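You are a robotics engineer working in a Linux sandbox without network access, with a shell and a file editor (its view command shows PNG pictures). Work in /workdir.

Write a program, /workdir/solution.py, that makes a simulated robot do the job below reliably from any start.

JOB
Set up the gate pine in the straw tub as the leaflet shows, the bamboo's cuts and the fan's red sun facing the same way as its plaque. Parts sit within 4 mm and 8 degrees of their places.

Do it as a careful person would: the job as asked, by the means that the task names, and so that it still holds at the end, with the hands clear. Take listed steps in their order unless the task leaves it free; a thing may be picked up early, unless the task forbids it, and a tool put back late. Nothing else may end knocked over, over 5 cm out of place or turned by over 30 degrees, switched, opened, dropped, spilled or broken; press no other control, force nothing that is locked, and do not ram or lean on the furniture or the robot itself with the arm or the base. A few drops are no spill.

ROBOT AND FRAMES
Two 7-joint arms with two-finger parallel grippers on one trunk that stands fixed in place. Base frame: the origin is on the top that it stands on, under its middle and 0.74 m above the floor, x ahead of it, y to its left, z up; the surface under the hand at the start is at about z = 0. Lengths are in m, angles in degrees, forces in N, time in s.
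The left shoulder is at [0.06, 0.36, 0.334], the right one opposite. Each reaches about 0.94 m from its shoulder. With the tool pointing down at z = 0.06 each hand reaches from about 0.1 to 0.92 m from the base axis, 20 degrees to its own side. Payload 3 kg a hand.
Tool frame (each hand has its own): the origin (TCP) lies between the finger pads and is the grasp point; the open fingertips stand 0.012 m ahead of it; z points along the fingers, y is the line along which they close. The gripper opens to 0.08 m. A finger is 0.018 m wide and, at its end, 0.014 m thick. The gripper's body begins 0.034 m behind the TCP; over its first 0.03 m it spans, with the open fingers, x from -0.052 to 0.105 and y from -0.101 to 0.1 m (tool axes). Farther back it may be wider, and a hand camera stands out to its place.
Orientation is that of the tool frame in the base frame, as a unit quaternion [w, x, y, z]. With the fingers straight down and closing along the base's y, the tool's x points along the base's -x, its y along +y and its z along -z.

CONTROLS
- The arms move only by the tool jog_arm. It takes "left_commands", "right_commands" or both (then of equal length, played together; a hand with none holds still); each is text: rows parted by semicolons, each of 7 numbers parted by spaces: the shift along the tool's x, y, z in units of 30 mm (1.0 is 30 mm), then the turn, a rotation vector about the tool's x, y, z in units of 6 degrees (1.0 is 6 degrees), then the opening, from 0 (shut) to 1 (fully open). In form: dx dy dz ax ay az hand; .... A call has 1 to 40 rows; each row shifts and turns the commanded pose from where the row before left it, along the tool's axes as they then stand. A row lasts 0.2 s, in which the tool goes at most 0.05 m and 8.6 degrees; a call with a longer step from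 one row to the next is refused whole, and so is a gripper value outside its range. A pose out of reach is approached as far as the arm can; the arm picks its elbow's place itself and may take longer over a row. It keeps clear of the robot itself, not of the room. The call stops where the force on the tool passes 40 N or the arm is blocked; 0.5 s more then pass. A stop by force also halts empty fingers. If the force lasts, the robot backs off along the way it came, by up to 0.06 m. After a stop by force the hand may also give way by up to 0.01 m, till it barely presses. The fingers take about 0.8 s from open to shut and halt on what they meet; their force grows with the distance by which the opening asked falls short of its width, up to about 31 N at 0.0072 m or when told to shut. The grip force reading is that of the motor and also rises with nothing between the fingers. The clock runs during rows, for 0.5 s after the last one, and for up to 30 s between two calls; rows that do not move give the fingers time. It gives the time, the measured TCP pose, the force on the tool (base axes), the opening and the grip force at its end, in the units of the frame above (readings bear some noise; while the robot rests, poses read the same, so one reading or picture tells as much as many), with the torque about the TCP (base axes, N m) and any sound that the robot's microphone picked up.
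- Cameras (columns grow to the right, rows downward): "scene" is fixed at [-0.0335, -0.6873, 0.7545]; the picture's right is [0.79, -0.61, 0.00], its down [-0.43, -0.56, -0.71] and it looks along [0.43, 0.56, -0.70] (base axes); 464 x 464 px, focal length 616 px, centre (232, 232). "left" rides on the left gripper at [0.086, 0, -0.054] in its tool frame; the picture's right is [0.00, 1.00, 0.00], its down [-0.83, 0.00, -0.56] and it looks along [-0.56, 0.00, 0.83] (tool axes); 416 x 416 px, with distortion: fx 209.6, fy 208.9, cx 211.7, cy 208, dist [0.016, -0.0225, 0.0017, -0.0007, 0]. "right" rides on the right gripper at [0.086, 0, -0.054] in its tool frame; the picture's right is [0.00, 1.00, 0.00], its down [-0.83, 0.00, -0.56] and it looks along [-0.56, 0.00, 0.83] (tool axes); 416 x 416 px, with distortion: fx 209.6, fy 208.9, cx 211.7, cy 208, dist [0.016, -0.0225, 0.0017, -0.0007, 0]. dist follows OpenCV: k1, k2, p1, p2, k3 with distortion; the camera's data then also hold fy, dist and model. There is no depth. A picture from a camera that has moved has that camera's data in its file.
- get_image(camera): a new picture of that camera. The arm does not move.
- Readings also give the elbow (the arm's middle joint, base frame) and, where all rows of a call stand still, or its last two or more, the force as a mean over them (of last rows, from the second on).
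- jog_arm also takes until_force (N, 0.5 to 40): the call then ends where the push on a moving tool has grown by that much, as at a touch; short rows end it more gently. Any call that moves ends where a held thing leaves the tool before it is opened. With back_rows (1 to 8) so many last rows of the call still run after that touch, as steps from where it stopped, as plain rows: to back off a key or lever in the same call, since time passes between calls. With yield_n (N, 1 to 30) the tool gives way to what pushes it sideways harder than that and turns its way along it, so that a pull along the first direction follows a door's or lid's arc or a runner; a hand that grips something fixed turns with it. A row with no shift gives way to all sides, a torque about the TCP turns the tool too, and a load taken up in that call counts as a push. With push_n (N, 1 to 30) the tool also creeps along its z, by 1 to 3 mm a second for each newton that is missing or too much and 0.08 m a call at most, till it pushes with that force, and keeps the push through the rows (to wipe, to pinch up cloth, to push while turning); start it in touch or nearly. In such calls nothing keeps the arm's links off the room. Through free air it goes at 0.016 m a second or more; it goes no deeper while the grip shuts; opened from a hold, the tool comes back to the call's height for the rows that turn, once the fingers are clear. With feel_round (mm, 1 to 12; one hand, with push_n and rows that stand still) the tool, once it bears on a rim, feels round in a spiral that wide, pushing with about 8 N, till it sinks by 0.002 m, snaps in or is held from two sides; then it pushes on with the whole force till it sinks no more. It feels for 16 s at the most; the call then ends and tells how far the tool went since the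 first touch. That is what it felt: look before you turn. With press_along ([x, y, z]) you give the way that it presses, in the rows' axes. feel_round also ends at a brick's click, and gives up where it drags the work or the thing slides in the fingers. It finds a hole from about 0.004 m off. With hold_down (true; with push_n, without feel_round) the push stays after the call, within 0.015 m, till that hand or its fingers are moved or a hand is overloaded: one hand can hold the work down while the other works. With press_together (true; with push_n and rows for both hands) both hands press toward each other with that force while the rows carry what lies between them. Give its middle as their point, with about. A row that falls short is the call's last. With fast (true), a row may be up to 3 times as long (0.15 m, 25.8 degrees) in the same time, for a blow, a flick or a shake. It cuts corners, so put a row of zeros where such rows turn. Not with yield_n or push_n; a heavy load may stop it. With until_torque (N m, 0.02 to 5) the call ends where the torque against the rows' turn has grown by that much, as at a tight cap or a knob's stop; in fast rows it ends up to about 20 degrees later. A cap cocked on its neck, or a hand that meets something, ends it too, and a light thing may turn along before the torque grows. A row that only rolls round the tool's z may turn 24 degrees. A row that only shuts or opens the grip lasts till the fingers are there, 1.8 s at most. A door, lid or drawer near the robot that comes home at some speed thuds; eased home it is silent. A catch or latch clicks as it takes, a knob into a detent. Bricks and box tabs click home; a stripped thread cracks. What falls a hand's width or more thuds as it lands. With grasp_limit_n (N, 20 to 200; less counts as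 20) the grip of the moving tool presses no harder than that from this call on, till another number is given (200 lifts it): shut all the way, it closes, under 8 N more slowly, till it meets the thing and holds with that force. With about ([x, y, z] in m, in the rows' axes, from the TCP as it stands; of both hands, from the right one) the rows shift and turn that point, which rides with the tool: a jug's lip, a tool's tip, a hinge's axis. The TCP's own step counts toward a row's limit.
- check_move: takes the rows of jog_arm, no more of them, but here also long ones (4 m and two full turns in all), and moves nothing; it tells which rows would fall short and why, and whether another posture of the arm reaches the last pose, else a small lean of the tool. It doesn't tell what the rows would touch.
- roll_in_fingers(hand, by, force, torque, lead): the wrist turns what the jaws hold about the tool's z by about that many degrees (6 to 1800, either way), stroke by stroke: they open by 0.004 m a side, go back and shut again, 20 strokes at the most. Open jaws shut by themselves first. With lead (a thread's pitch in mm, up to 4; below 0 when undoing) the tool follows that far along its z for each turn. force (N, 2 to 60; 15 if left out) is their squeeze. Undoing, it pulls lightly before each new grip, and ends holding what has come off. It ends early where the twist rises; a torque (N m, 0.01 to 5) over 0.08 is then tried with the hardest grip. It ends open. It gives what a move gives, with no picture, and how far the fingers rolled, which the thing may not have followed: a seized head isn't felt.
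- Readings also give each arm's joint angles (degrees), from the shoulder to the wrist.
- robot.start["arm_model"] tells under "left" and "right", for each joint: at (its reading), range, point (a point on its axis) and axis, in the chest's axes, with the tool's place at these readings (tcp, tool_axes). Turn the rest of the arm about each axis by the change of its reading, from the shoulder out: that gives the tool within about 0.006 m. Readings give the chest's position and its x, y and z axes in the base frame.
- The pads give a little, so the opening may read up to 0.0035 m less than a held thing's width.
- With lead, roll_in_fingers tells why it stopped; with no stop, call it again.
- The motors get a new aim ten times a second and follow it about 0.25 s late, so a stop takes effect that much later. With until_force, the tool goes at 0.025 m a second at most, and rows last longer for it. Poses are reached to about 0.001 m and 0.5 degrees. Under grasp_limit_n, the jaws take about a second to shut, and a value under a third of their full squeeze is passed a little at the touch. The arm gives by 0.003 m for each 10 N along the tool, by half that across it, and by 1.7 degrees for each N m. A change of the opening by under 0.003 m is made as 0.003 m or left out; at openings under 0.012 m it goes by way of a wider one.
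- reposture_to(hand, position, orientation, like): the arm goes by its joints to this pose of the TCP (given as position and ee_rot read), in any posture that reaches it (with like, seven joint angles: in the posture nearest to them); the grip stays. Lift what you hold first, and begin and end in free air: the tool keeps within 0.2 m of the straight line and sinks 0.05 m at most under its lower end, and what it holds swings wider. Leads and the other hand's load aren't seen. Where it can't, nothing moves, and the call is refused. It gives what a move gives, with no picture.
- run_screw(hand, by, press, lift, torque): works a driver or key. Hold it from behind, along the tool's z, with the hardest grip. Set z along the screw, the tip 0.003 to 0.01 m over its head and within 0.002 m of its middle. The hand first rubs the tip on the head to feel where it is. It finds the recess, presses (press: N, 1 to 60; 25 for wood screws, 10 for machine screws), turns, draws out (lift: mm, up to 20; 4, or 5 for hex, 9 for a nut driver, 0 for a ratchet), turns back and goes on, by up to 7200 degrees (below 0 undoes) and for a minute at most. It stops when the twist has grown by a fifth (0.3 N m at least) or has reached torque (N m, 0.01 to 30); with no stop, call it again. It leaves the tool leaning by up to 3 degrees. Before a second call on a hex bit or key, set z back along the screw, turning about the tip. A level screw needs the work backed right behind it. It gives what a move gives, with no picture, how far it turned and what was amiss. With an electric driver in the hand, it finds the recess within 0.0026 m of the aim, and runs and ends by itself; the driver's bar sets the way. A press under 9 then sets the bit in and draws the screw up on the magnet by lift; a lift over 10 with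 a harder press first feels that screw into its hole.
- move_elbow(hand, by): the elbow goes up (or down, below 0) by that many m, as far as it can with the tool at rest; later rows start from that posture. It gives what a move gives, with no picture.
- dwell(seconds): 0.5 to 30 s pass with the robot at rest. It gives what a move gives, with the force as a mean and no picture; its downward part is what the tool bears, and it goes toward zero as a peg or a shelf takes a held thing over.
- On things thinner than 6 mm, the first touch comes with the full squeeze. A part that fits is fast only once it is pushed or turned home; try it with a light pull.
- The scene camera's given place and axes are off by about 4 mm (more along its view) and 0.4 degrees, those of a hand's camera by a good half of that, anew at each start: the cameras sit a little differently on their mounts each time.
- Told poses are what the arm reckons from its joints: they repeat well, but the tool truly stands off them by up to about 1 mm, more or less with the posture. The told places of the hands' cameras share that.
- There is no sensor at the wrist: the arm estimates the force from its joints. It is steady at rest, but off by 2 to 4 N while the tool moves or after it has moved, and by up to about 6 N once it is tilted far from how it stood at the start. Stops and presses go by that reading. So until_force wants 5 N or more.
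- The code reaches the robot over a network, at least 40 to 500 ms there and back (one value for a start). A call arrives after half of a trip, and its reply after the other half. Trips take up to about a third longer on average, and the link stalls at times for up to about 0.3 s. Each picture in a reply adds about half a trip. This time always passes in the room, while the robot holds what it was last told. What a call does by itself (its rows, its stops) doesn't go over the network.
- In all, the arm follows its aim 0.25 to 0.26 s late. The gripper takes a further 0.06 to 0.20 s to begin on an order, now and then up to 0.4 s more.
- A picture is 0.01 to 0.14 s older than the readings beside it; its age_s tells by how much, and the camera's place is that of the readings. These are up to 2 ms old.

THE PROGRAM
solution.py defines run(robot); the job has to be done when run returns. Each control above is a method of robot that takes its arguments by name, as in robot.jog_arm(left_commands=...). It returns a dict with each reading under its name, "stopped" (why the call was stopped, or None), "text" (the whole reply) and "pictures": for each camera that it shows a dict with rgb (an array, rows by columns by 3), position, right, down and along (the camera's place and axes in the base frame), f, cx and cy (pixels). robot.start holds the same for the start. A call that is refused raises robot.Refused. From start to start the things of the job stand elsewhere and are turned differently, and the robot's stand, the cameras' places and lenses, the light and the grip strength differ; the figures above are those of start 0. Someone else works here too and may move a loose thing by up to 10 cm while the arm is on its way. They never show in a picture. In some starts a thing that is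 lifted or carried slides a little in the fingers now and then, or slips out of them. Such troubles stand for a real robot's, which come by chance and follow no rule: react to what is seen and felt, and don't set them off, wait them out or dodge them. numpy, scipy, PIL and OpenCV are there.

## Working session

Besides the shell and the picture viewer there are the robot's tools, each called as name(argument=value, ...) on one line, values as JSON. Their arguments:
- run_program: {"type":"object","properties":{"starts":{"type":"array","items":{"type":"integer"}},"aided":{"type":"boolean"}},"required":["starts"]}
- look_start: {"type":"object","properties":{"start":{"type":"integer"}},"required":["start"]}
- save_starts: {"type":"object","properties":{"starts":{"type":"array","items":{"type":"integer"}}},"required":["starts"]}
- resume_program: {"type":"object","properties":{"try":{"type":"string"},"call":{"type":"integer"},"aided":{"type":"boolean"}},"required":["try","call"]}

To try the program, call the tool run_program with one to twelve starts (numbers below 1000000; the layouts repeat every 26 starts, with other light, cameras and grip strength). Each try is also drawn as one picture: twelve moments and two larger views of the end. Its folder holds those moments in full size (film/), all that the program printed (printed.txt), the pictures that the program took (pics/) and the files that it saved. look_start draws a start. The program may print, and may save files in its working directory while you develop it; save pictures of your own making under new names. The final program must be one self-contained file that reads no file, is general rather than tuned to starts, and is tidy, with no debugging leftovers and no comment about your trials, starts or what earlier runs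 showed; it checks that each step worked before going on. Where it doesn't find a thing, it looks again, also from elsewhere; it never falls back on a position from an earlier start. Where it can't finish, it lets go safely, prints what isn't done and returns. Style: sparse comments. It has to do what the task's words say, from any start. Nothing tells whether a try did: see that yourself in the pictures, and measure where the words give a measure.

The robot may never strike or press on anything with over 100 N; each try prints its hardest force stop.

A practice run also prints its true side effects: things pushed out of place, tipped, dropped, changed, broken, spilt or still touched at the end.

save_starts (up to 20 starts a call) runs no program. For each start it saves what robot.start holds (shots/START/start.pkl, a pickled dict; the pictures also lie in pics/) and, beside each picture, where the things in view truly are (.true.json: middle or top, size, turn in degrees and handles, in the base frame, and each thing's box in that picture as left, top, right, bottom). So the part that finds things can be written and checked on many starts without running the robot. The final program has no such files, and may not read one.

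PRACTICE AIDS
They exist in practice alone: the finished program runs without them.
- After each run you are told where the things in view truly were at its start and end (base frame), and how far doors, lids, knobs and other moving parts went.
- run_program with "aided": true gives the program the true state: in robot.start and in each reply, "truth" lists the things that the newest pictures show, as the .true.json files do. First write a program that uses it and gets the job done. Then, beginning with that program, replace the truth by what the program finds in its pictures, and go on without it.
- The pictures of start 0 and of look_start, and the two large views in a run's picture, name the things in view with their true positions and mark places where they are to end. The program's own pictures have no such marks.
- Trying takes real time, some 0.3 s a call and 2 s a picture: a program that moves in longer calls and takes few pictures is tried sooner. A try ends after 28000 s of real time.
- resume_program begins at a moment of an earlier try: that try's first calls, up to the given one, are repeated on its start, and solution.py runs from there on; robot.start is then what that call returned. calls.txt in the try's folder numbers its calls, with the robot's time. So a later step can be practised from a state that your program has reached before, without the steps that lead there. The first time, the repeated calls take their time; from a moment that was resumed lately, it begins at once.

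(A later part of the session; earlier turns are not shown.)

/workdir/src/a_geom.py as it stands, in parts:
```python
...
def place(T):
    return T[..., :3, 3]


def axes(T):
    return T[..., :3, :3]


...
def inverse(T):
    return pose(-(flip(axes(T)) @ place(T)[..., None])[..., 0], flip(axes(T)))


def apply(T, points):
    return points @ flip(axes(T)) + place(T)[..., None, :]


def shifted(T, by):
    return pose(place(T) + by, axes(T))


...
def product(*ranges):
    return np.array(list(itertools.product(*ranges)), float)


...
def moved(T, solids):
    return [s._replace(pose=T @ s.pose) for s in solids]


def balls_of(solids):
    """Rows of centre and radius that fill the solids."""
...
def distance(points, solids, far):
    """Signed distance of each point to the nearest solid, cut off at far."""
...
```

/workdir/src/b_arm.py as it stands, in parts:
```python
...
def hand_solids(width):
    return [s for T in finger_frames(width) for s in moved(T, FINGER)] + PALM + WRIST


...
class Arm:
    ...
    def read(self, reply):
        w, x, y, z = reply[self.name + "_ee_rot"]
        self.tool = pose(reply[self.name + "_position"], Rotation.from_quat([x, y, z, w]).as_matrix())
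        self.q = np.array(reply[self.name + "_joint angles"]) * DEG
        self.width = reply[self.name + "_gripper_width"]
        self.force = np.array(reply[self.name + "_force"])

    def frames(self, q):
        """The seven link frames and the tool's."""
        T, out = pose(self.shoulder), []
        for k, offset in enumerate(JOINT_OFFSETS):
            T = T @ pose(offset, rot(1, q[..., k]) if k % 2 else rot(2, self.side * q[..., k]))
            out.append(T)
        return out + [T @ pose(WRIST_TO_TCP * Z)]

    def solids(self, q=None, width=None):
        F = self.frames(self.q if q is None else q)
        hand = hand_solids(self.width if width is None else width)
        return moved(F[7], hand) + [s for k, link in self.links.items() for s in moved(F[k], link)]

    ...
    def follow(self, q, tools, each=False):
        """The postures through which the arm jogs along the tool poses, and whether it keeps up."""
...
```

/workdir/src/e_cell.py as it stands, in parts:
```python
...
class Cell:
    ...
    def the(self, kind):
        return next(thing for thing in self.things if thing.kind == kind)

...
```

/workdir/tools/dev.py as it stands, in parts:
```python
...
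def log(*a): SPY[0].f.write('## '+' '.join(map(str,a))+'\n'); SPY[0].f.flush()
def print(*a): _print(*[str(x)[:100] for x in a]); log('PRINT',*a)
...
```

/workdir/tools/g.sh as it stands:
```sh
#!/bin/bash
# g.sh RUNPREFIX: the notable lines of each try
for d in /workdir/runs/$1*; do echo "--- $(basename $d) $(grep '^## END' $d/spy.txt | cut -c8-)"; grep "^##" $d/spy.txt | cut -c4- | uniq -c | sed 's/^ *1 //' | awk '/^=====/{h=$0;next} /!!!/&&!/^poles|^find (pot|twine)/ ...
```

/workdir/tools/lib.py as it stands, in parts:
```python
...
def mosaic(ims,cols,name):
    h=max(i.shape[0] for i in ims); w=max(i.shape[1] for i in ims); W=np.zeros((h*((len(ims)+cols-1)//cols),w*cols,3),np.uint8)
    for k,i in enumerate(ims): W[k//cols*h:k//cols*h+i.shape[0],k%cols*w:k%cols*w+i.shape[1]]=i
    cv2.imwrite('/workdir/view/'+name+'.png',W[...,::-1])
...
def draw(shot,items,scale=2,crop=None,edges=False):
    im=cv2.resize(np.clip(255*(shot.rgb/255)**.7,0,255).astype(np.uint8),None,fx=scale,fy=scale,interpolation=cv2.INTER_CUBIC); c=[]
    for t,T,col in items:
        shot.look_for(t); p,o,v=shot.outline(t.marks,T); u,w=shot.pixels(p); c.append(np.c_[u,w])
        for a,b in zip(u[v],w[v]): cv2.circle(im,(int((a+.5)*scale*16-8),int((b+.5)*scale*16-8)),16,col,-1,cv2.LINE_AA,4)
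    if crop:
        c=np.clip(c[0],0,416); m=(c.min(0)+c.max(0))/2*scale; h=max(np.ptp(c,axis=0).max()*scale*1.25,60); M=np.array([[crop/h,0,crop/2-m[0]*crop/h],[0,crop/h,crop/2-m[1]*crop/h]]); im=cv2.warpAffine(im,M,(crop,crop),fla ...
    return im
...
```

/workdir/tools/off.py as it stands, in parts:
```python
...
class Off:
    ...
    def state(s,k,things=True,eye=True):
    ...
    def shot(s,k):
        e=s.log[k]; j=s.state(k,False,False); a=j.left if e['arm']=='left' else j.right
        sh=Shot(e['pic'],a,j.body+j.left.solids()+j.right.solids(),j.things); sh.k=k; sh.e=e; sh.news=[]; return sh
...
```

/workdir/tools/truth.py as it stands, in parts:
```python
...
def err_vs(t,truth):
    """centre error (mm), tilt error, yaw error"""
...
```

run_program(starts=[105,106,108,109,110,111], aided=true)

```text
start 105: the program ran to its end; ended at 1992 s after 977 calls; force stops 0; side effects: none; picture: runs/021_start105/film.png
truly, at the start (base frame, m): straw tub middle [0.256, 0.101, 0.038], turned -158.0 degrees; tall bamboo pole middle [0.452, 0.352, 0.125], turned -56.0 degrees; medium bamboo pole middle [0.451, 0.297, 0.108], turned -131.0 degrees; short bamboo pole middle [0.453, 0.407, 0.09], turned -71.0 degrees; straw rope ring middle [0.264, 0.388, 0.007], turned 16.0 degrees; pine sprig middle [0.355, -0.328, 0.019], turned -82.0 degrees; pine sprig middle [0.476, 0.02, 0.019], turned 144.0 degrees; berry sprig middle [0.461, -0.178, 0.018], turned -51.0 degrees; ornamental cabbage middle [0.123, -0.139, 0.014], turned 52.0 degrees; gold fan middle [0.36, -0.22, 0.069], turned -115.0 degrees; leaflet middle [0.675, 0.029, 0.133], turned -89.0 degrees; pole stand middle [0.452, 0.352, 0.02], turned -91.0 degrees; clay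 flower pot middle [0.66, 0.63, 0.07], turned -90.0 degrees
truly, at the end (base frame, m): straw tub middle [0.256, 0.101, 0.038], turned -158.0 degrees; tall bamboo pole middle [0.265, 0.078, 0.147], turned -159.0 degrees; medium bamboo pole middle [0.269, 0.116, 0.13], turned -158.0 degrees; short bamboo pole middle [0.237, 0.103, 0.112], turned -157.0 degrees; straw rope ring middle [0.253, 0.098, 0.082], turned 169.0 degrees; pine sprig middle [0.205, 0.05, 0.108], turned -166.0 degrees; pine sprig middle [0.327, 0.101, 0.108], turned -80.0 degrees; berry sprig middle [0.294, 0.157, 0.091], turned -23.0 degrees; ornamental cabbage middle [0.231, 0.163, 0.078], turned -53.0 degrees; gold fan middle [0.189, 0.114, 0.093], turned -158.0 degrees
the left arm did not get through: stopped in row 7 (left hand): the arm was blocked (hand on somethi
no way to push the ring
no way to push the ring
no way to push the ring
no way to push the ring
no way to push the ring
no way to push the ring
no way to push the ring
no way to push the ring
no way to push the ring
no way to push the ring
no way to push the ring
no way to push the ring
no way to push the ring
no way to push the ring
no way to push the ring
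no way to push the ring
no way to push the ring
no way to push the ring
The gate pine is set up.

start 106: the program ran to its end; ended at 1413 s after 727 calls; force stops 0; side effects: none; picture: runs/021_start106/film.png
truly, at the start (base frame, m): straw tub middle [0.25, 0.015, 0.038], turned -171.0 degrees; tall bamboo pole middle [0.443, 0.173, 0.125], turned -69.0 degrees; medium bamboo pole middle [0.43, 0.119, 0.108], turned -144.0 degrees; short bamboo pole middle [0.457, 0.226, 0.09], turned -84.0 degrees; straw rope ring middle [0.117, 0.204, 0.007], turned 85.0 degrees; pine sprig middle [0.042, -0.206, 0.019], turned 130.0 degrees; pine sprig middle [0.359, -0.439, 0.019], turned 92.0 degrees; berry sprig middle [0.509, -0.033, 0.018], turned 57.0 degrees; ornamental cabbage middle [0.077, -0.105, 0.014], turned 35.0 degrees; gold fan middle [0.36, -0.32, 0.069], turned -115.0 degrees; leaflet middle [0.687, 0.016, 0.133], turned -90.0 degrees; pole stand middle [0.443, 0.173, 0.02], turned -104.0 degrees; twine ball middle [0.66, -0.51, 0.035], turned -90.0 degrees; sprig stand middle [0.32, -0.25, 0.021], turned -90.0 degrees; clay flower pot middle [0.66, 0.53, 0.07], turned -90.0 degrees
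truly, at the end (base frame, m): straw tub middle [0.25, 0.015, 0.038], turned -171.0 degrees; tall bamboo pole middle [0.254, -0.01, 0.147], turned -166.0 degrees; medium bamboo pole middle [0.266, 0.025, 0.13], turned -171.0 degrees; short bamboo pole middle [0.232, 0.019, 0.112], turned -171.0 degrees; straw rope ring middle [0.249, 0.013, 0.082], turned -71.0 degrees; pine sprig middle [0.042, -0.206, 0.019], turned 130.0 degrees; pine sprig middle [0.19, -0.02, 0.108], turned 128.0 degrees; berry sprig middle [0.509, -0.033, 0.018], turned 57.0 degrees; ornamental cabbage middle [0.077, -0.105, 0.014], turned 35.0 degrees; gold fan middle [0.36, -0.32, 0.069], turned -115.0 degrees
the right arm keeps leaving its path
the right arm keeps leaving its path
the right arm keeps leaving its path
the right arm keeps leaving its path
the right arm keeps leaving its path
the right arm keeps leaving its path
the right arm keeps leaving its path
the right arm keeps leaving its path
the right arm keeps leaving its path
the right arm keeps leaving its path
the right arm keeps leaving its path
the right arm keeps leaving its path
the right arm keeps leaving its path
the right arm keeps leaving its path
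the right arm keeps leaving its path
the right arm keeps leaving its path
the right arm keeps leaving its path
the right arm keeps leaving its path
the right arm keeps leaving its path
the right arm keeps leaving its path
Not done: left pine, fan, cabbage, berry

start 108: the program ran to its end; ended at 2441 s after 974 calls; force stops 0; side effects: none; picture: runs/021_start108/film.png
truly, at the start (base frame, m): straw tub middle [0.356, 0.016, 0.038], turned -102.0 degrees; tall bamboo pole middle [0.394, 0.246, 0.125], turned -67.0 degrees; medium bamboo pole middle [0.383, 0.192, 0.108], turned -142.0 degrees; short bamboo pole middle [0.405, 0.3, 0.09], turned -82.0 degrees; straw rope ring middle [0.13, 0.106, 0.007], turned -10.0 degrees; pine sprig middle [0.461, -0.142, 0.019], turned 122.0 degrees; berry sprig middle [0.195, -0.393, 0.04], turned -53.0 degrees; ornamental cabbage middle [0.486, -0.268, 0.014], turned -117.0 degrees; gold fan middle [0.307, -0.338, 0.069], turned -113.0 degrees; twine ball middle [0.66, -0.51, 0.035], turned -90.0 degrees; leaflet middle [0.666, -0.004, 0.133], turned -86.0 degrees; sprig stand middle [0.265, -0.27, 0.021], turned -88.0 degrees; clay flower pot middle [0.66, 0.53, 0.07], turned -90.0 degrees; pole stand middle [0.394, 0.246, 0.02], turned -102.0 degrees
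truly, at the end (base frame, m): straw tub middle [0.356, 0.016, 0.038], turned -102.0 degrees; tall bamboo pole middle [0.381, 0.01, 0.147], turned -103.0 degrees; medium bamboo pole middle [0.352, 0.034, 0.13], turned -102.0 degrees; short bamboo pole middle [0.345, 0.001, 0.112], turned -102.0 degrees; straw rope ring middle [0.359, 0.013, 0.082], turned 6.0 degrees; pine sprig middle [0.396, 0.074, 0.108], turned -45.0 degrees; pine sprig middle [0.37, -0.053, 0.108], turned -165.0 degrees; berry sprig middle [0.195, -0.393, 0.04], turned -53.0 degrees; ornamental cabbage middle [0.29, 0.029, 0.078], turned 74.0 degrees; gold fan middle [0.308, -0.032, 0.093], turned -102.0 degrees
the berry was not between the fingers
the berry was not between the fingers
the berry was not between the fingers
the berry was not between the fingers
the berry was not between the fingers
the berry was not between the fingers
the berry was not between the fingers
the berry was not between the fingers
the berry was not between the fingers
the berry was not between the fingers
the berry was not between the fingers
the berry was not between the fingers
the berry was not between the fingers
the berry was not between the fingers
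the berry was not between the fingers
the berry was not between the fingers
the berry was not between the fingers
the berry was not between the fingers
the berry was not between the fingers
the berry was not between the fingers
Not done: berry

start 109: the program ran to its end; ended at 2695 s after 1342 calls; force stops 0; side effects: none; picture: runs/021_start109/film.png
truly, at the start (base frame, m): straw tub middle [0.339, 0.07, 0.038], turned -178.0 degrees; tall bamboo pole middle [0.39, 0.288, 0.125], turned -54.0 degrees; medium bamboo pole middle [0.391, 0.233, 0.108], turned -129.0 degrees; short bamboo pole middle [0.39, 0.343, 0.09], turned -69.0 degrees; straw rope ring middle [0.102, 0.172, 0.007], turned -175.0 degrees; pine sprig middle [0.073, -0.15, 0.019], turned -1.0 degrees; pine sprig middle [0.392, -0.276, 0.019], turned 19.0 degrees; berry sprig middle [0.391, -0.118, 0.018], turned 41.0 degrees; ornamental cabbage middle [0.158, -0.09, 0.014], turned -23.0 degrees; gold fan middle [0.31, -0.27, 0.069], turned -115.0 degrees; pole stand middle [0.39, 0.288, 0.02], turned -89.0 degrees; leaflet middle [0.573, -0.001, 0.133], turned -89.0 degrees; clay flower pot middle [0.61, 0.58, 0.07], turned -90.0 degrees; twine ball middle [0.61, -0.46, 0.035], turned -90.0 degrees
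truly, at the end (base frame, m): straw tub middle [0.339, 0.07, 0.038], turned -178.0 degrees; tall bamboo pole middle [0.34, 0.045, 0.147], turned -178.0 degrees; medium bamboo pole middle [0.356, 0.078, 0.13], turned -180.0 degrees; short bamboo pole middle [0.322, 0.078, 0.112], turned -175.0 degrees; straw rope ring middle [0.338, 0.069, 0.082], turned 150.0 degrees; pine sprig middle [0.273, 0.04, 0.108], turned 169.0 degrees; pine sprig middle [0.405, 0.046, 0.108], turned -127.0 degrees; berry sprig middle [0.394, 0.108, 0.091], turned 158.0 degrees; ornamental cabbage middle [0.336, 0.137, 0.078], turned -34.0 degrees; gold fan middle [0.281, 0.104, 0.093], turned -178.0 degrees
no view of the medium pole
the medium pole did not go in
the short pole did not go in
the short pole did not go in
the short pole did not go in
the short pole did not go in
the short pole did not go in
The gate pine is set up.

start 110: the program ran to its end; ended at 1510 s after 719 calls; force stops 0; side effects: none; picture: runs/021_start110/film.png
truly, at the start (base frame, m): straw tub middle [0.382, 0.012, 0.038], turned -91.0 degrees; tall bamboo pole middle [0.366, 0.278, 0.125], turned -77.0 degrees; medium bamboo pole middle [0.346, 0.227, 0.108], turned -152.0 degrees; short bamboo pole middle [0.387, 0.329, 0.09], turned -92.0 degrees; straw rope ring middle [0.135, 0.156, 0.007], turned 25.0 degrees; pine sprig middle [0.2, 0.08, 0.019], turned 22.0 degrees; pine sprig middle [0.444, -0.312, 0.019], turned 162.0 degrees; berry sprig middle [0.447, -0.151, 0.018], turned -176.0 degrees; ornamental cabbage middle [0.149, -0.151, 0.014], turned -156.0 degrees; gold fan middle [0.341, -0.29, 0.069], turned -122.0 degrees; leaflet middle [0.636, -0.033, 0.133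], turned -80.0 degrees; pole stand middle [0.366, 0.278, 0.02], turned -112.0 degrees; sprig stand middle [0.31, -0.216, 0.021], turned -97.0 degrees
truly, at the end (base frame, m): straw tub middle [0.382, 0.012, 0.038], turned -91.0 degrees; tall bamboo pole middle [0.406, 0.012, 0.147], turned -92.0 degrees; medium bamboo pole middle [0.375, 0.03, 0.13], turned -90.0 degrees; short bamboo pole middle [0.374, -0.005, 0.112], turned -91.0 degrees; straw rope ring middle [0.384, 0.011, 0.082], turned 20.0 degrees; pine sprig middle [0.408, -0.055, 0.108], turned -167.0 degrees; pine sprig middle [0.41, 0.078, 0.108], turned 4.0 degrees; berry sprig middle [0.346, 0.07, 0.091], turned -32.0 degrees; ornamental cabbage middle [0.315, 0.012, 0.078], turned 49.0 degrees; gold fan middle [0.344, -0.045, 0.093], turned -91.0 degrees
The gate pine is set up.

start 111: the program ran to its end; ended at 1985 s after 918 calls; force stops 0; side effects: none; picture: runs/021_start111/film.png
truly, at the start (base frame, m): straw tub middle [0.347, 0.09, 0.038], turned -90.0 degrees; tall bamboo pole middle [0.432, 0.366, 0.125], turned -81.0 degrees; medium bamboo pole middle [0.408, 0.316, 0.108], turned -156.0 degrees; short bamboo pole middle [0.456, 0.415, 0.09], turned -96.0 degrees; straw rope ring middle [0.216, 0.345, 0.007], turned -62.0 degrees; pine sprig middle [0.465, 0.084, 0.019], turned 17.0 degrees; pine sprig middle [0.11, -0.178, 0.019], turned -45.0 degrees; berry sprig middle [0.228, 0.186, 0.018], turned 0.0 degrees; ornamental cabbage middle [0.521, -0.274, 0.014], turned -15.0 degrees; gold fan middle [0.36, -0.22, 0.069], turned -115.0 degrees; pole stand middle [0.432, 0.366, 0.02], turned -116.0 degrees; sprig stand middle [0.32, -0.15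, 0.021], turned -90.0 degrees; leaflet middle [0.658, 0.097, 0.133], turned -91.0 degrees; twine ball middle [0.66, -0.41, 0.035], turned -90.0 degrees
truly, at the end (base frame, m): straw tub middle [0.347, 0.09, 0.038], turned -90.0 degrees; tall bamboo pole middle [0.371, 0.091, 0.147], turned -89.0 degrees; medium bamboo pole middle [0.339, 0.107, 0.13], turned -89.0 degrees; short bamboo pole middle [0.34, 0.073, 0.112], turned -92.0 degrees; straw rope ring middle [0.349, 0.091, 0.082], turned 18.0 degrees; pine sprig middle [0.376, 0.026, 0.108], turned -105.0 degrees; pine sprig middle [0.375, 0.156, 0.108], turned -68.0 degrees; berry sprig middle [0.31, 0.147, 0.091], turned -51.0 degrees; ornamental cabbage middle [0.281, 0.09, 0.078], turned 90.0 degrees; gold fan middle [0.309, 0.033, 0.093], turned -90.0 degrees
no grip for the ring
no grip for the ring
no grip for the ring
no grip for the ring
no grip for the ring
no grip for the ring
no grip for the ring
no grip for the ring
no grip for the ring
no grip for the ring
no grip for the ring
the fan did not go in
The gate pine is set up.
```

```bash
cd /workdir; tools/g.sh 021 140 | awk '{k=$0; gsub(/[-0-9.]+/,"",k); if(c[k]++<3||/^---|^=====/)print; if(/^---/)delete c}'
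```

```text
--- 021_start105 real 1260 cpu 279 pics 201
find short pole q0.58 e[0.2, 2.4, 3.9] t1.1 y5.8 !!!
===== tall pole tall pole t=129
NEWS pine e[6.0, 9.1, 2.0] t2.1 y0.0 !!!
NEWS pine e[-1.6, 9.2, 2.1] t1.8 y0.0 !!!
===== short pole short pole t=241
NEWS pine e[-5.5, 7.2, 2.0] t1.8 y0.0 !!!
===== ring ring t=497
fit ring [76, 77] ok q [0.74, 0.57] sd [0.46, 0.44, 0.64] 0.0 e[2.6, 1.6, 0.6] t10.1 y0.0 !!! tub e[-0.3, 1.3, -0.5] t0.0 y0.4
===== pine right pine t=793
fit pine [97, 98] ok q [0.48, 0.48] sd [0.65, 0.89, 1.24] 0.0 e[0.8, -0.3, 6.1] t0.8 y0.0 !!! tub e[1.1, -0.7, -0.5] t0.0 y0.2
===== fan fan t=1080
fit fan [111, 112] ok q [0.91, 0.73] sd [0.7, 0.58, 0.47] 0.5 e[1.4, -1.1, -3.2] t2.3 y-4.2 !!! tub 
===== berry berry t=1348
PRINT the left arm did not get through: stopped in row 7 (left hand): the arm was blocked (hand on something outside); the commanded pose is
MOVED pole stand [0.452, 0.352, 0.02] -91.0 -> [0.458, 0.358, 0.02] -92.0 0
===== ring ring t=1492
PRINT no way to push the ring
PRINT no way to push the ring
PRINT no way to push the ring
===== fan fan t=1970
PRINT The gate pine is set up.
--- 021_start106 real 887 cpu 196 pics 118
find ring q0.50 e[-2.2, -0.6, 9.6] t13.1 y0.0 !!!
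find fan q0.38 e[-1.0, 0.5, -0.3] t0.4 y-179.5 !!!
NEWS ring e[16.6, -6.6, 9.5] t6.8 y0.0 !!!
===== tall pole tall pole t=150
NEWS ring e[6.8, -0.5, 9.6] t4.8 y0.0 !!!
fit tall pole [21, 22, 20] ok q [0.7, 0.77, 0.34] sd [0.59, 0.59, 0.32] 1.3 e[-1.3, 1.0, 0.8] t0.1 y-5.0 !!! tub e[-0.7, 0.8, -0.5] t0.0 y-0
slippage 0.0 e[-1.5, 1.0, 1.5] t0.0 y-5.3 !!!
===== short pole short pole t=279
NEWS ring e[21.7, -6.4, 9.6] t4.7 y0.0 !!!
fit short pole [39, 40, 38] NO q [0.75, 0.82, 0.56] sd [0.39, 0.4, 0.23] 1.7 e[-1.1, 1.6, 2.3] t-0.4 y-6.7 !!! tub e[-1.3, 0.8, -0.5] t0.0 y
fit short pole [39, 40, 41, 38] NO q [0.74, 0.81, 0.58, 0.56] sd [0.35, 0.35, 0.22] 1.7 e[-1.2, 2.0, 2.4] t-0.4 y-8.5 !!! tub e[-1.4, 0.9, -
fit short pole [39, 40, 41, 42, 38] ok q [0.75, 0.81, 0.62, 0.57, 0.56] sd [0.32, 0.33, 0.18] 1.5 e[-1.4, 1.7, 2.1] t-0.4 y-7.3 !!! tub e[-1
slippage 0.0 e[-1.8, 1.3, 2.2] t0.3 y-7.9 !!!
slippage 11.6 e[-9.3, 1.4, 3.8] t4.1 y-1.4 !!!
===== medium pole medium pole t=592
===== ring ring t=693
fit ring [90, 91] ok q [0.73, 0.77] sd [0.51, 0.46, 0.49] 0.0 e[-2.7, 0.2, -3.2] t4.4 y0.0 !!! tub e[-2.1, -0.5, -0.5] t0.0 y-0.1
===== pine right pine t=1061
fit pine [114, 115] ok q [0.56, 0.56] sd [0.78, 1.27, 0.61] 0.0 e[-1.5, 0.4, -5.1] t0.4 y0.0 !!! tub e[-1.3, 0.5, -0.5] t0.0 y-0.5
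===== pine left pine t=1177
     20 PRINT the right arm keeps leaving its path
PRINT Not done: left pine, fan, cabbage, berry
--- 021_start108 real 1448 cpu 392 pics 200
find short pole q0.62 e[-2.6, 0.0, -0.1] t1.3 y4.1 !!!
find ring q0.75 e[-1.4, 0.3, 4.8] t6.8 y0.0 !!!
find berry q0.60 e[29.2, 55.4, 42.3] t68.5 y0.0 !!!
===== tall pole tall pole t=133
NEWS pine e[-4.6, -7.7, -0.2] t-0.5 y0.0 !!!
===== short pole short pole t=248
gauge 34.6
===== berry berry t=1394
fit berry [140, 141] ok q [0.61, 0.45] sd [0.85, 0.96, 0.64] 0.0 e[28.8, 54.9, 44.2] t72.2 y0.0 !!! tub 
PRINT the berry was not between the fingers
fit berry [143, 144] ok q [0.62, 0.47] sd [0.8, 0.94, 0.67] 0.0 e[29.2, 54.8, 44.7] t72.3 y0.0 !!! tub 
PRINT the berry was not between the fingers
fit berry [146, 147] ok q [0.63, 0.44] sd [0.73, 0.93, 0.66] 0.0 e[29.3, 54.7, 44.6] t72.4 y0.0 !!! tub 
PRINT the berry was not between the fingers
PRINT Not done: berry
--- 021_start109 real 1722 cpu 375 pics 270
find medium pole q0.59 e[1.2, -1.2, 1.3] t0.4 y-4.2 !!!
find short pole q0.54 e[-0.6, -1.3, 0.0] t1.4 y7.9 !!!
find ring q0.53 e[0.7, 0.4, 7.8] t10.7 y0.0 !!!
===== tall pole tall pole t=135
NEWS ring e[11.7, -10.1, 7.7] t5.9 y0.0 !!!
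NEWS ring e[7.3, -2.1, 7.7] t5.8 y0.0 !!!
===== medium pole medium pole t=267
PRINT no view of the medium pole
PRINT the medium pole did not go in
NEWS pine e[3.2, 14.2, 3.6] t3.3 y0.0 !!!
NEWS pine e[2.6, 4.8, 3.5] t3.3 y0.0 !!!
===== short pole short pole t=551
NEWS pine e[-1.2, -9.2, 3.5] t3.3 y0.0 !!!
PRINT the short pole did not go in
PRINT the short pole did not go in
PRINT the short pole did not go in
fit short pole [142, 143] NO q [0.57, 0.07] sd [2.16, 2.81, 0.59] 1.2 e[-2.0, -4.6, 1.0] t5.2 y1.4 !!! tub e[-0.1, -2.4, -0.5] t0.0 y0.4
===== ring ring t=1278
NEWS ring e[-2.2, 0.5, 0.3] t5.7 y0.0 !!!
===== pine left pine t=1646
fit pine [186, 187] ok q [0.51, 0.37] sd [0.68, 1.03, 1.03] 0.0 e[-0.4, -0.7, 6.1] t1.8 y0.0 !!! tub e[-0.2, -0.9, -0.5] t0.0 y0.3
===== pine right pine t=2557
fit pine [261, 262] ok q [0.45, 0.49] sd [0.82, 0.78, 0.76] 0.0 e[-1.4, -0.6, 5.5] t-0.8 y0.0 !!! tub e[-1.1, -0.7, -0.5] t0.0 y0.2
===== fan fan t=2650
PRINT The gate pine is set up.
--- 021_start110 real 961 cpu 209 pics 167
find leaflet q0.55 e[18.1, -79.3, -0.5] t0.0 y0.5 !!!
find short pole q0.62 e[-0.9, 1.5, 1.5] t1.5 y4.8 !!!
find ring q0.64 e[0.7, 0.2, 7.4] t10.2 y0.0 !!!
find cabbage q0.70 e[4.3, 2.3, 3.1] t-0.5 y0.0 !!!
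find fan q0.44 e[1.2, 1.3, 2.4] t1.9 y-178.5 !!!
===== tall pole tall pole t=115
NEWS leaflet e[4.1, 3.8, -0.5] t0.0 y1.3 !!!
===== ring ring t=450
MOVED pine sprig [0.2, 0.08, 0.019] 22.0 -> [0.216, 0.084, 0.019] 14.0 90
gauge 8.1
===== pine left pine t=681
NEWS pine e[3.3, 17.3, 1.0] t0.6 y0.0 !!!
===== pine right pine t=1418
fit pine [159, 160] ok q [0.41, 0.4] sd [0.75, 0.63, 0.93] 0.0 e[-0.8, 2.5, 9.7] t1.4 y0.0 !!! tub e[-0.1, 1.6, -0.5] t0.0 y0.4
===== fan fan t=1478
PRINT The gate pine is set up.
--- 021_start111 real 1224 cpu 253 pics 194
find tall pole q0.60 e[-1.1, -1.0, 5.0] t0.9 y-1.5 !!!
===== ring ring t=519
PRINT no grip for the ring
PRINT no grip for the ring
PRINT no grip for the ring
===== pine left pine t=1243
MOVED leaflet [0.658, 0.097, 0.133] -91.0 -> [0.665, 0.096, 0.133] -93.0 0
MOVED leaflet [0.665, 0.096, 0.133] -93.0 -> [0.679, 0.1, 0.133] -97.0 0
===== fan fan t=1354
PRINT the fan did not go in
===== short pole short pole t=1826
fit short pole [179, 180] NO q [0.71, 0.0] sd [0.68, 3.9, 0.57] 1.0 e[2.7, 1.3, 1.8] t5.7 y2.3 !!! tub e[1.2, 0.9, -0.5] t0.0 y3.4
===== fan fan t=1955
PRINT The gate pine is set up.
```

```bash
cd /workdir; grep -n -A16 "===== pine left" runs/021_start106/spy.txt | cut -c1-200; grep -B6 "keeps leaving" runs/021_start106/spy.txt | tail -7 | cut -c1-200; echo; grep -B9 -A8 "did not get through" runs/021_start105/spy.txt | cut -c1-250
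```

```text
659:## ===== pine left pine t=1177
660-525 jog_arm {'left_commands': '2 rows'} t=1178.6 p=[0.22, -0.0756, 0.2138] q=[10, 62, 80, 102, -39, 114, -185] w=0.08 F=[-1.0, 2.8, -0.7]  
661-526 reposture_to {'hand': 'left', 'like': [15, 46, 72, 91, -35, 101, -110]} t=1181.3 p=[0.2754, -0.1656, 0.2835] q=[16, 44, 70, 91, -33, 100, -111] w=0.08 F=[-1.3, 1.1, -1.6]  
662-527 reposture_to {'hand': 'left', 'like': [8, -5, 36, 108, -18, 100, -55]} t=1183.6 p=[0.4292, 0.0935, 0.4297] q=[3, -5, 40, 108, -17, 100, -55] w=0.08 F=[-1.5, -0.6, -0.2]  
663-528 reposture_to {'hand': 'left', 'like': [0, -55, 0, 125, 0, 100, 0]} t=1186.1 p=[0.3035, 0.3604, 0.6035] q=[0, -55, 0, 125, 0, 100, 0] w=0.08 F=[0.0, -0.3, 0.6]  
664-529 reposture_to {'hand': 'right', 'like': [21, -52, -35, 102, 14, 135, 3]} t=1197.8 p=[0.2006, -0.4805, 0.6691] q=[20, -51, -35, 102, 15, 135, 2] w=0.08 F=[0.8, 1.4, 0.4]  
665-530 reposture_to {'hand': 'right', 'like': [27, -59, 2, 90, 40, 124, 12]} t=1200.5 p=[0.0113, -0.2086, 0.8073] q=[27, -59, 2, 90, 39, 124, 13] w=0.08 F=[-1.0, -0.8, -1.5]  
666-531 reposture_to {'hand': 'right', 'like': [32, -65, 40, 79, 65, 113, 21]} t=1202.9 p=[-0.3916, -0.1099, 0.6907] q=[54, -46, 54, 82, 38, 96, 33] w=0.08 F=[0.5, 1.2, 0.6]  
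667-532 reposture_to {'hand': 'right', 'like': [54, -53, 77, 121, 38, 83, 30]} t=1205.1 p=[-0.3336, -0.0759, 0.3228] q=[54, -51, 77, 122, 37, 82, 30] w=0.08 F=[-1.7, -0.9, 1.0]  
668-533 reposture_to {'hand': 'right', 'like': [53, -59, 100, 161, 39, 70, 27]} t=1207.9 p=[-0.0365, -0.1588, 0.1059] q=[53, -56, 100, 161, 37, 68, 29] w=0.08 F=[-0.8, 1.2, 0.1]  
669-534 jog_arm {'right_commands': '3 rows'} t=1209.3 p=[-0.0081, -0.1672, 0.0779] q=[49, -55, 107, 164, 42, 61, 27] w=0.08 F=[-0.8, -1.0, 2.5]  
670-535 get_image {'camera': 'right'} shot 116
671-536 reposture_to {'hand': 'left', 'like': [16, -7, 20, 117, 11, 80, 48]} t=1212.3 p=[0.4326, 0.0459, 0.384] q=[15, -7, 21, 117, 11, 80, 48] w=0.08 F=[-2.7, 1.5, 2.4]  
672-537 reposture_to {'hand': 'left', 'like': [32, 41, 40, 108, 22, 61, 95]} t=1214.6 p=[0.1664, -0.2051, 0.1232] q=[33, 41, 39, 108, 23, 61, 95] w=0.08 F=[0.1, -0.8, 1.1]  
673-538 jog_arm {'left_commands': '3 rows'} t=1216.0 p=[0.1351, -0.2044, 0.0971] q=[35, 43, 39, 111, 24, 56, 94] w=0.08 F=[0.4, 0.7, 1.5]  
674-539 get_image {'camera': 'left'} shot 117
675-## fit pine [116, 117] ok q [0.77, 0.76] sd [0.49, 0.67, 0.47] 0.0 e[-0.9, 1.4, 1.7] t0.4 y0.0 tub 
699 reposture_to {'hand': 'right', 'like': [32, -65, 40, 79, 65, 113, 21]} t=1390.9 p=[-0.3923, -0.11, 0.6907] q=[64, -38, 56, 83, 26, 91, 39] w=0.08 F=[1.3, 0.0, 1.4]  
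700 reposture_to {'hand': 'right', 'like': [32, -65, 40, 79, 65, 113, 21]} t=1392.1 p=[-0.3923, -0.11, 0.6907] q=[64, -38, 56, 83, 26, 91, 39] w=0.08 F=[1.3, 0.0, 1.4]  
701 reposture_to {'hand': 'right', 'like': [32, -65, 40, 79, 65, 113, 21]} t=1393.1 p=[-0.3923, -0.11, 0.6907] q=[64, -38, 56, 83, 26, 91, 39] w=0.08 F=[1.3, -0.1, 1.3]  
702 reposture_to {'hand': 'right', 'like': [32, -65, 40, 79, 65, 113, 21]} t=1394.2 p=[-0.3923, -0.11, 0.6907] q=[64, -38, 56, 83, 26, 91, 39] w=0.08 F=[1.3, 0.1, 1.4]  
703 reposture_to {'hand': 'right', 'like': [32, -65, 40, 79, 65, 113, 21]} t=1395.2 p=[-0.3923, -0.11, 0.6907] q=[64, -38, 56, 83, 26, 91, 39] w=0.08 F=[1.2, 0.1, 1.3]  
704 reposture_to {'hand': 'right', 'like': [32, -65, 40, 79, 65, 113, 21]} t=1396.2 p=[-0.3923, -0.11, 0.6907] q=[64, -38, 56, 83, 26, 91, 39] w=0.08 F=[1.2, 0.0, 1.2]  
## PRINT the right arm keeps leaving its path

## gauge 3.9
655 jog_arm {'left_commands': '7 rows', 'until_force': 10} t=1407.8 p=[0.2972, 0.1608, 0.1522] q=[34, 28, -28, 144, 63, 110, 3] w=0.0086 F=[-1.2, -0.3, 1.2]  
656 get_image {'camera': 'right'} shot 142
657 jog_arm {'left_commands': '13 rows', 'until_force': 8} t=1411.6 p=[0.2964, 0.16, 0.0967] q=[32, 39, -25, 140, 66, 110, -3] w=0.0086 F=[-1.8, -0.5, 1.0]  
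658 get_image {'camera': 'left'} shot 143
659 get_image {'camera': 'right'} shot 144
## slippage 0.0 e[0.8, -0.5, 1.1] t-0.9 y0.0
660 jog_arm {'left_commands': '2 rows'} t=1414.0 p=[0.2962, 0.16, 0.0967] q=[32, 39, -25, 140, 65, 110, -3] w=0.0187 F=[-1.7, -0.5, 1.1]  
661 jog_arm {'left_commands': '14 rows'} t=1416.1 p=[0.3084, 0.1737, 0.0969] q=[31, 40, -26, 138, 64, 111, -3] w=0.0187 F=[-0.8, 0.7, 0.2]  stopped in row 7 (left hand): the arm was blocked (hand on something outside); the commanded pose is now the m
## PRINT the left arm did not get through: stopped in row 7 (left hand): the arm was blocked (hand on something outside); the commanded pose is now the measured one
662 jog_arm {'left_commands': '5 rows'} t=1417.8 p=[0.3389, 0.215, 0.1441] q=[27, 34, -31, 136, 57, 115, 2] w=0.0187 F=[-1.6, -0.1, 0.6]  
663 reposture_to {'hand': 'left', 'like': [0, -55, 0, 125, 0, 100, 0]} t=1421.3 p=[0.3038, 0.3601, 0.6028] q=[0, -55, 0, 125, 0, 100, 0] w=0.0187 F=[0.6, -0.4, 1.6]  
664 jog_arm {'left_commands': '2 rows'} t=1423.1 p=[0.3037, 0.36, 0.6029] q=[0, -55, 0, 125, 0, 100, 0] w=0.08 F=[0.6, -0.2, 1.7]  
665 reposture_to {'hand': 'right', 'like': [0, -55, 0, 125, 0, 100, 0]} t=1425.9 p=[0.3029, -0.36, 0.6035] q=[0, -55, 0, 125, 0, 100, 0] w=0.08 F=[-0.2, 0.5, -0.2]  
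666 reposture_to {'hand': 'left', 'like': [0, -2, 5, 155, 52, 69, -45]} t=1428.5 p=[0.3513, 0.2065, 0.162] q=[2, -2, 4, 155, 52, 68, -45] w=0.08 F=[0.2, -0.8, 0.0]  
## MOVED pole stand [0.452, 0.352, 0.02] -91.0 -> [0.458, 0.358, 0.02] -92.0 0
667 get_image {'camera': 'left'} shot 145
668 reposture_to {'hand': 'left', 'like': [0, 14, -1, 146, 44, 82, 53]} t=1432.3 p=[0.3386, 0.2301, 0.1326] q=[1, 14, -2, 146, 45, 82, 53] w=0.08 F=[0.0, -0.9, 0.3]  
```

```bash
cd /workdir; cat > /tmp/t19.py <<'E'
exec(open('/workdir/tools/off.py').read())
o=Off('021_start105'); j=o.state(144); L=j.left; st=j.the('pole stand'); print(err_vs(st,o.log[144]['truth']))
T=shifted(L.tool,np.array([0.3084,0.1737,0.0969])-place(L.tool)); q=L.follow(L.q,[T])[0][-1]; print(axes(T).round(2))
F=L.frames(q)
for i,s in enumerate(hand_solids(.0187)):
    b=balls_of(moved(T,[s])); d=distance(b[:,:3],st.solids(),.2)-b[:,3]; print(i,s.form,'%.1f'%(d.min()*1000),'low %.0f'%((b[:,2]-b[:,3]).min()*1000))
for k in(4,5): b=balls_of(moved(F[k],L.links[k])); print(k,(distance(b[:,:3],st.solids(),.2)-b[:,3]).min())
c=apply(st.pose,product((-.095,.095),(-.045,.045),(.04,))); print((apply(inverse(T),c)*1000).round())
S=[o.shot(k) for k in(140,141,142,144)]; mosaic([draw(s,[(st,st.pose,(0,255,255))],1.5) for s in S],2,'a')
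E
python3 /tmp/t19.py; ls runs/021_start105/film | head -20
```

```text
(array([ 2.61672465e-01,  2.18535194e+00, -7.84761557e-07]), 0, np.float64(-0.4994589656661219))
[[ 0.04 -0.8  -0.6 ]
 [ 0.05  0.6  -0.8 ]
 [ 1.   -0.    0.07]]
0 box 133.8 low 87
1 rod 109.4 low 83
2 box 129.2 low 88
3 rod 98.4 low 83
4 box 43.1 low 67
5 box 45.2 low 39
6 rod 132.3 low 164
7 rod 75.9 low 106
8 rod -6.5 low 33
9 rod 17.0 low 56
4 0.07251649522781373
5 0.01574537265300751
[[ -45.  -98. -183.]
 [ -49.  -25. -131.]
 [ -35.   12. -337.]
 [ -38.   85. -285.]]
00_0s.png
01_51s.png
02_122s.png
03_199s.png
04_323s.png
05_447s.png
06_684s.png
07_915s.png
08_1126s.png
09_1387s.png
10_1622s.png
11_1992s.png
```

```bash
cd /workdir; awk '/===== medium pole/&&!a{a=1} /===== ring/&&a==1{a=2} a==1' runs/021_start109/spy.txt | grep -E "^##|until_force" | cut -c1-170 | sed 's/q=\[[^]]*\]//; s/jog_arm//' | head -90
```

```text
## ===== medium pole medium pole t=267
## fit medium pole [30, 31] ok q [0.77, 0.75] sd [0.81, 0.65, 0.57] 0.7 e[-0.9, -0.8, -1.4] t0.5 y0.9 tub 
## plan_pick medium pole medium pole right price 1.0 at [0.0, 0.0, 169.0] lean 25 w28 total 2.3 cpu 2
138  {'right_commands': '15 rows', 'until_force': 12} t=313.2 p=[0.3899, 0.2328, 0.1755]  w=0.0421 F=[0.9, -0.5, 1.2]  
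## plan_place right price 0.8 at [0.0, -0.0, 169.0] lean 25 w28
## insert
## PRINT no view of the medium pole
## plan_place right price 3.8 at [0.0, -0.0, 169.0] lean 25 w28
## insert
## fit medium pole [37, 36] ok q [0.62, 0.67] sd [0.53, 0.88, 0.41] 0.7 e[-1.5, -2.3, -1.1] t0.1 y-1.0 tub e[-1.2, -1.5, -0.5] t0.0 y0.5
## gauge 4.1
181  {'right_commands': '7 rows', 'until_force': 10} t=414.2 p=[0.3566, 0.0783, 0.2599]  w=0.0265 F=[2.1, -0.5, 0.5]  
183  {'right_commands': '14 rows', 'until_force': 8} t=416.7 p=[0.3566, 0.0791, 0.2423]  w=0.0265 F=[1.4, -2.0, 0.6]  stopped in r
## PRINT the medium pole did not go in
## plan_place right price 6.6 at [-2.0, -1.0, 169.0] lean 24 w28
## plan_handover left price 3.2 at [-3.0, -2.0, 66.0] lean 64 w28 cpu 1
## hand_over
## fit medium pole [41, 42, 40] ok q [0.75, 0.75, 0.42] sd [0.39, 0.49, 0.33] 0.5 e[2.1, -0.6, -0.8] t-1.1 y-0.3 tub e[1.4, -1.6, -0.5] t0.0 y0.4
## gauge 2.5
## slippage 0.0 e[2.1, -0.6, -0.8] t-1.1 y-0.3
212  {'left_commands': '16 rows', 'until_force': 12} t=473.0 p=[0.3366, 0.0222, 0.4412]  w=0.0414 F=[-0.9, 0.3, 2.0]  
## plan_place left price 3.0 at [-2.0, -3.0, 65.0] lean 64 w28
## insert
## NEWS pine e[3.2, 14.2, 3.6] t3.3 y0.0 !!!
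## fit medium pole [47, 48, 46] ok q [0.77, 0.85, 0.66] sd [0.4, 0.38, 0.15] 0.7 e[-0.4, -0.8, 0.8] t0.1 y1.9 tub e[-0.3, -1.5, -0.5] t0.0 y0.3
## gauge 3.2
232  {'left_commands': '7 rows', 'until_force': 10} t=512.8 p=[0.3563, 0.0786, 0.1545]  w=0.0269 F=[2.8, 0.7, 1.8]  
234  {'left_commands': '14 rows', 'until_force': 8} t=516.7 p=[0.3566, 0.0786, 0.0955]  w=0.0269 F=[1.8, 1.6, 6.1]  
## slippage 0.0 e[-0.6, -0.9, 0.3] t0.2 y2.0
## NEWS pine e[2.6, 4.8, 3.5] t3.3 y0.0 !!!
## fit medium pole [52, 53] ok q [0.61, 0.68] sd [0.55, 0.6, 0.24] 0.6 e[-0.8, -2.5, -1.0] t1.0 y-0.3 tub e[0.5, -2.2, -0.5] t0.0 y0.5
## misfit medium pole 0.35 [ 1.9  2.4 -1. ] -2.8
## ===== short pole short pole t=551
## fit short pole [54, 55] ok q [0.78, 0.64] sd [0.83, 0.65, 0.47] 0.8 e[0.1, 0.3, -0.1] t1.5 y1.2 tub 
## plan_pick short pole short pole right price 0.7 at [0.0, 0.0, 117.0] lean 25 w28 total 10.2 cpu 5
270  {'right_commands': '16 rows', 'until_force': 12} t=590.2 p=[0.3899, 0.343, 0.1251]  w=0.0421 F=[1.2, -1.3, -0.8]  
## plan_place None
## plan_handover left price 6.5 at [-1.0, 4.0, 51.0] lean 90 w28 cpu 2
## hand_over
## fit short pole [59, 60, 58] ok q [0.84, 0.76, 0.65] sd [0.36, 0.41, 0.38] 1.5 e[0.3, -2.6, 0.6] t0.5 y-4.9 tub 
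## gauge 6.2
## plan_place None
## plan_handover left price 6.5 at [-1.0, 4.0, 51.0] lean 90 w28 cpu 1
## hand_over
## fit short pole [63, 64, 62] ok q [0.86, 0.81, 0.72] sd [0.37, 0.41, 0.35] 1.0 e[-1.2, -1.4, 0.4] t-0.1 y-3.4 tub e[0.8, -0.7, -0.5] t0.0 y0.4
## gauge 1.7
## slippage 0.0 e[-1.4, -1.4, 0.5] t-0.0 y-3.4
304  {'left_commands': '15 rows', 'until_force': 12} t=648.8 p=[0.354, 0.018, 0.374]  w=0.0421 F=[1.6, 1.6, 2.6]  
## plan_place None
## plan_handover right price 3.5 at [3.0, -1.0, 97.0] lean 64 w28 cpu 1
## hand_over
## fit short pole [69, 70, 68] ok q [0.7, 0.83, 0.55] sd [0.4, 0.39, 0.39] 0.7 e[-0.2, -0.8, -0.5] t-0.1 y1.0 tub 
## gauge 3.7
## slippage 0.0 e[-0.2, -0.7, -0.5] t-0.1 y1.0
328  {'right_commands': '15 rows', 'until_force': 12} t=687.9 p=[0.4631, -0.0014, 0.4938]  w=0.0421 F=[-0.1, 1.1, 0.7]  
## plan_place right price 3.1 at [4.0, -1.0, 97.0] lean 64 w28
## insert
## NEWS pine e[-1.2, -9.2, 3.5] t3.3 y0.0 !!!
## fit short pole [75, 76, 74] ok q [0.7, 0.7, 0.38] sd [0.49, 0.44, 0.26] 0.7 e[-2.6, -1.6, 0.3] t0.6 y-1.7 tub e[-0.7, -1.0, -0.5] t0.0 y0.3
## gauge 5.8
351  {'right_commands': '7 rows', 'until_force': 10} t=731.3 p=[0.3182, 0.0786, 0.1866]  w=0.0269 F=[3.2, -0.2, -2.6]  
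353  {'right_commands': '14 rows', 'until_force': 8} t=733.8 p=[0.3176, 0.0787, 0.1683]  w=0.0269 F=[4.6, -0.2, -2.2]  stopped in 
## PRINT the short pole did not go in
## plan_place right price 6.3 at [3.0, -2.0, 97.0] lean 65 w28
## plan_handover left price 8.2 at [-3.0, 3.0, 30.0] lean 77 w28 cpu 2
## insert
## NEWS pine e[-0.8, 8.8, 3.6] t3.3 y0.0 !!!
## fit short pole [80, 81, 79] ok q [0.77, 0.71, 0.31] sd [0.49, 0.46, 0.26] 0.6 e[-1.4, -1.3, 0.1] t-0.6 y-2.5 tub e[-0.8, -1.2, -0.5] t0.0 y0.2
## gauge 1.1
370  {'right_commands': '7 rows', 'until_force': 10} t=768.4 p=[0.3174, 0.0795, 0.1869]  w=0.0269 F=[2.1, 0.3, -1.1]  
372  {'right_commands': '14 rows', 'until_force': 8} t=770.9 p=[0.3175, 0.0779, 0.1683]  w=0.0269 F=[4.4, -0.9, -3.9]  stopped in 
## PRINT the short pole did not go in
## plan_place right price 9.2 at [3.0, -3.0, 97.0] lean 66 w28
## plan_handover left price 10.2 at [-3.0, 3.0, 30.0] lean 77 w28 cpu 2
## insert
## fit short pole [85, 86, 84] ok q [0.76, 0.72, 0.37] sd [0.44, 0.44, 0.27] 0.6 e[-1.3, -1.9, 0.6] t-0.8 y-2.0 tub e[-0.9, -1.5, -0.5] t0.0 y0.1
## gauge 1.6
398  {'right_commands': '7 rows', 'until_force': 10} t=821.6 p=[0.3176, 0.0781, 0.186]  w=0.0265 F=[4.1, -1.1, -2.7]  
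400  {'right_commands': '14 rows', 'until_force': 8} t=824.1 p=[0.3182, 0.0777, 0.168]  w=0.0265 F=[2.3, -0.6, -1.3]  stopped in 
## PRINT the short pole did not go in
## plan_place None
## plan_handover left price 13.8 at [-3.0, 3.0, 30.0] lean 77 w28 cpu 1
## hand_over
## fit short pole [90, 91, 89] ok q [0.7, 0.79, 0.34] sd [0.37, 0.5, 0.33] 1.1 e[-0.0, -2.0, -0.4] t0.0 y-0.5 tub 
## gauge 5.5
## slippage 0.0 e[-0.0, -1.9, -0.4] t0.0 y-0.5
426  {'left_commands': '15 rows', 'until_force': 12} t=874.3 p=[0.5125, 0.0054, 0.4782]  w=0.0421 F=[1.7, 2.1, 1.3]  
## plan_place None
## plan_handover right price 10.8 at [3.0, -1.0, 75.0] lean 64 w28 cpu 1
## hand_over
```

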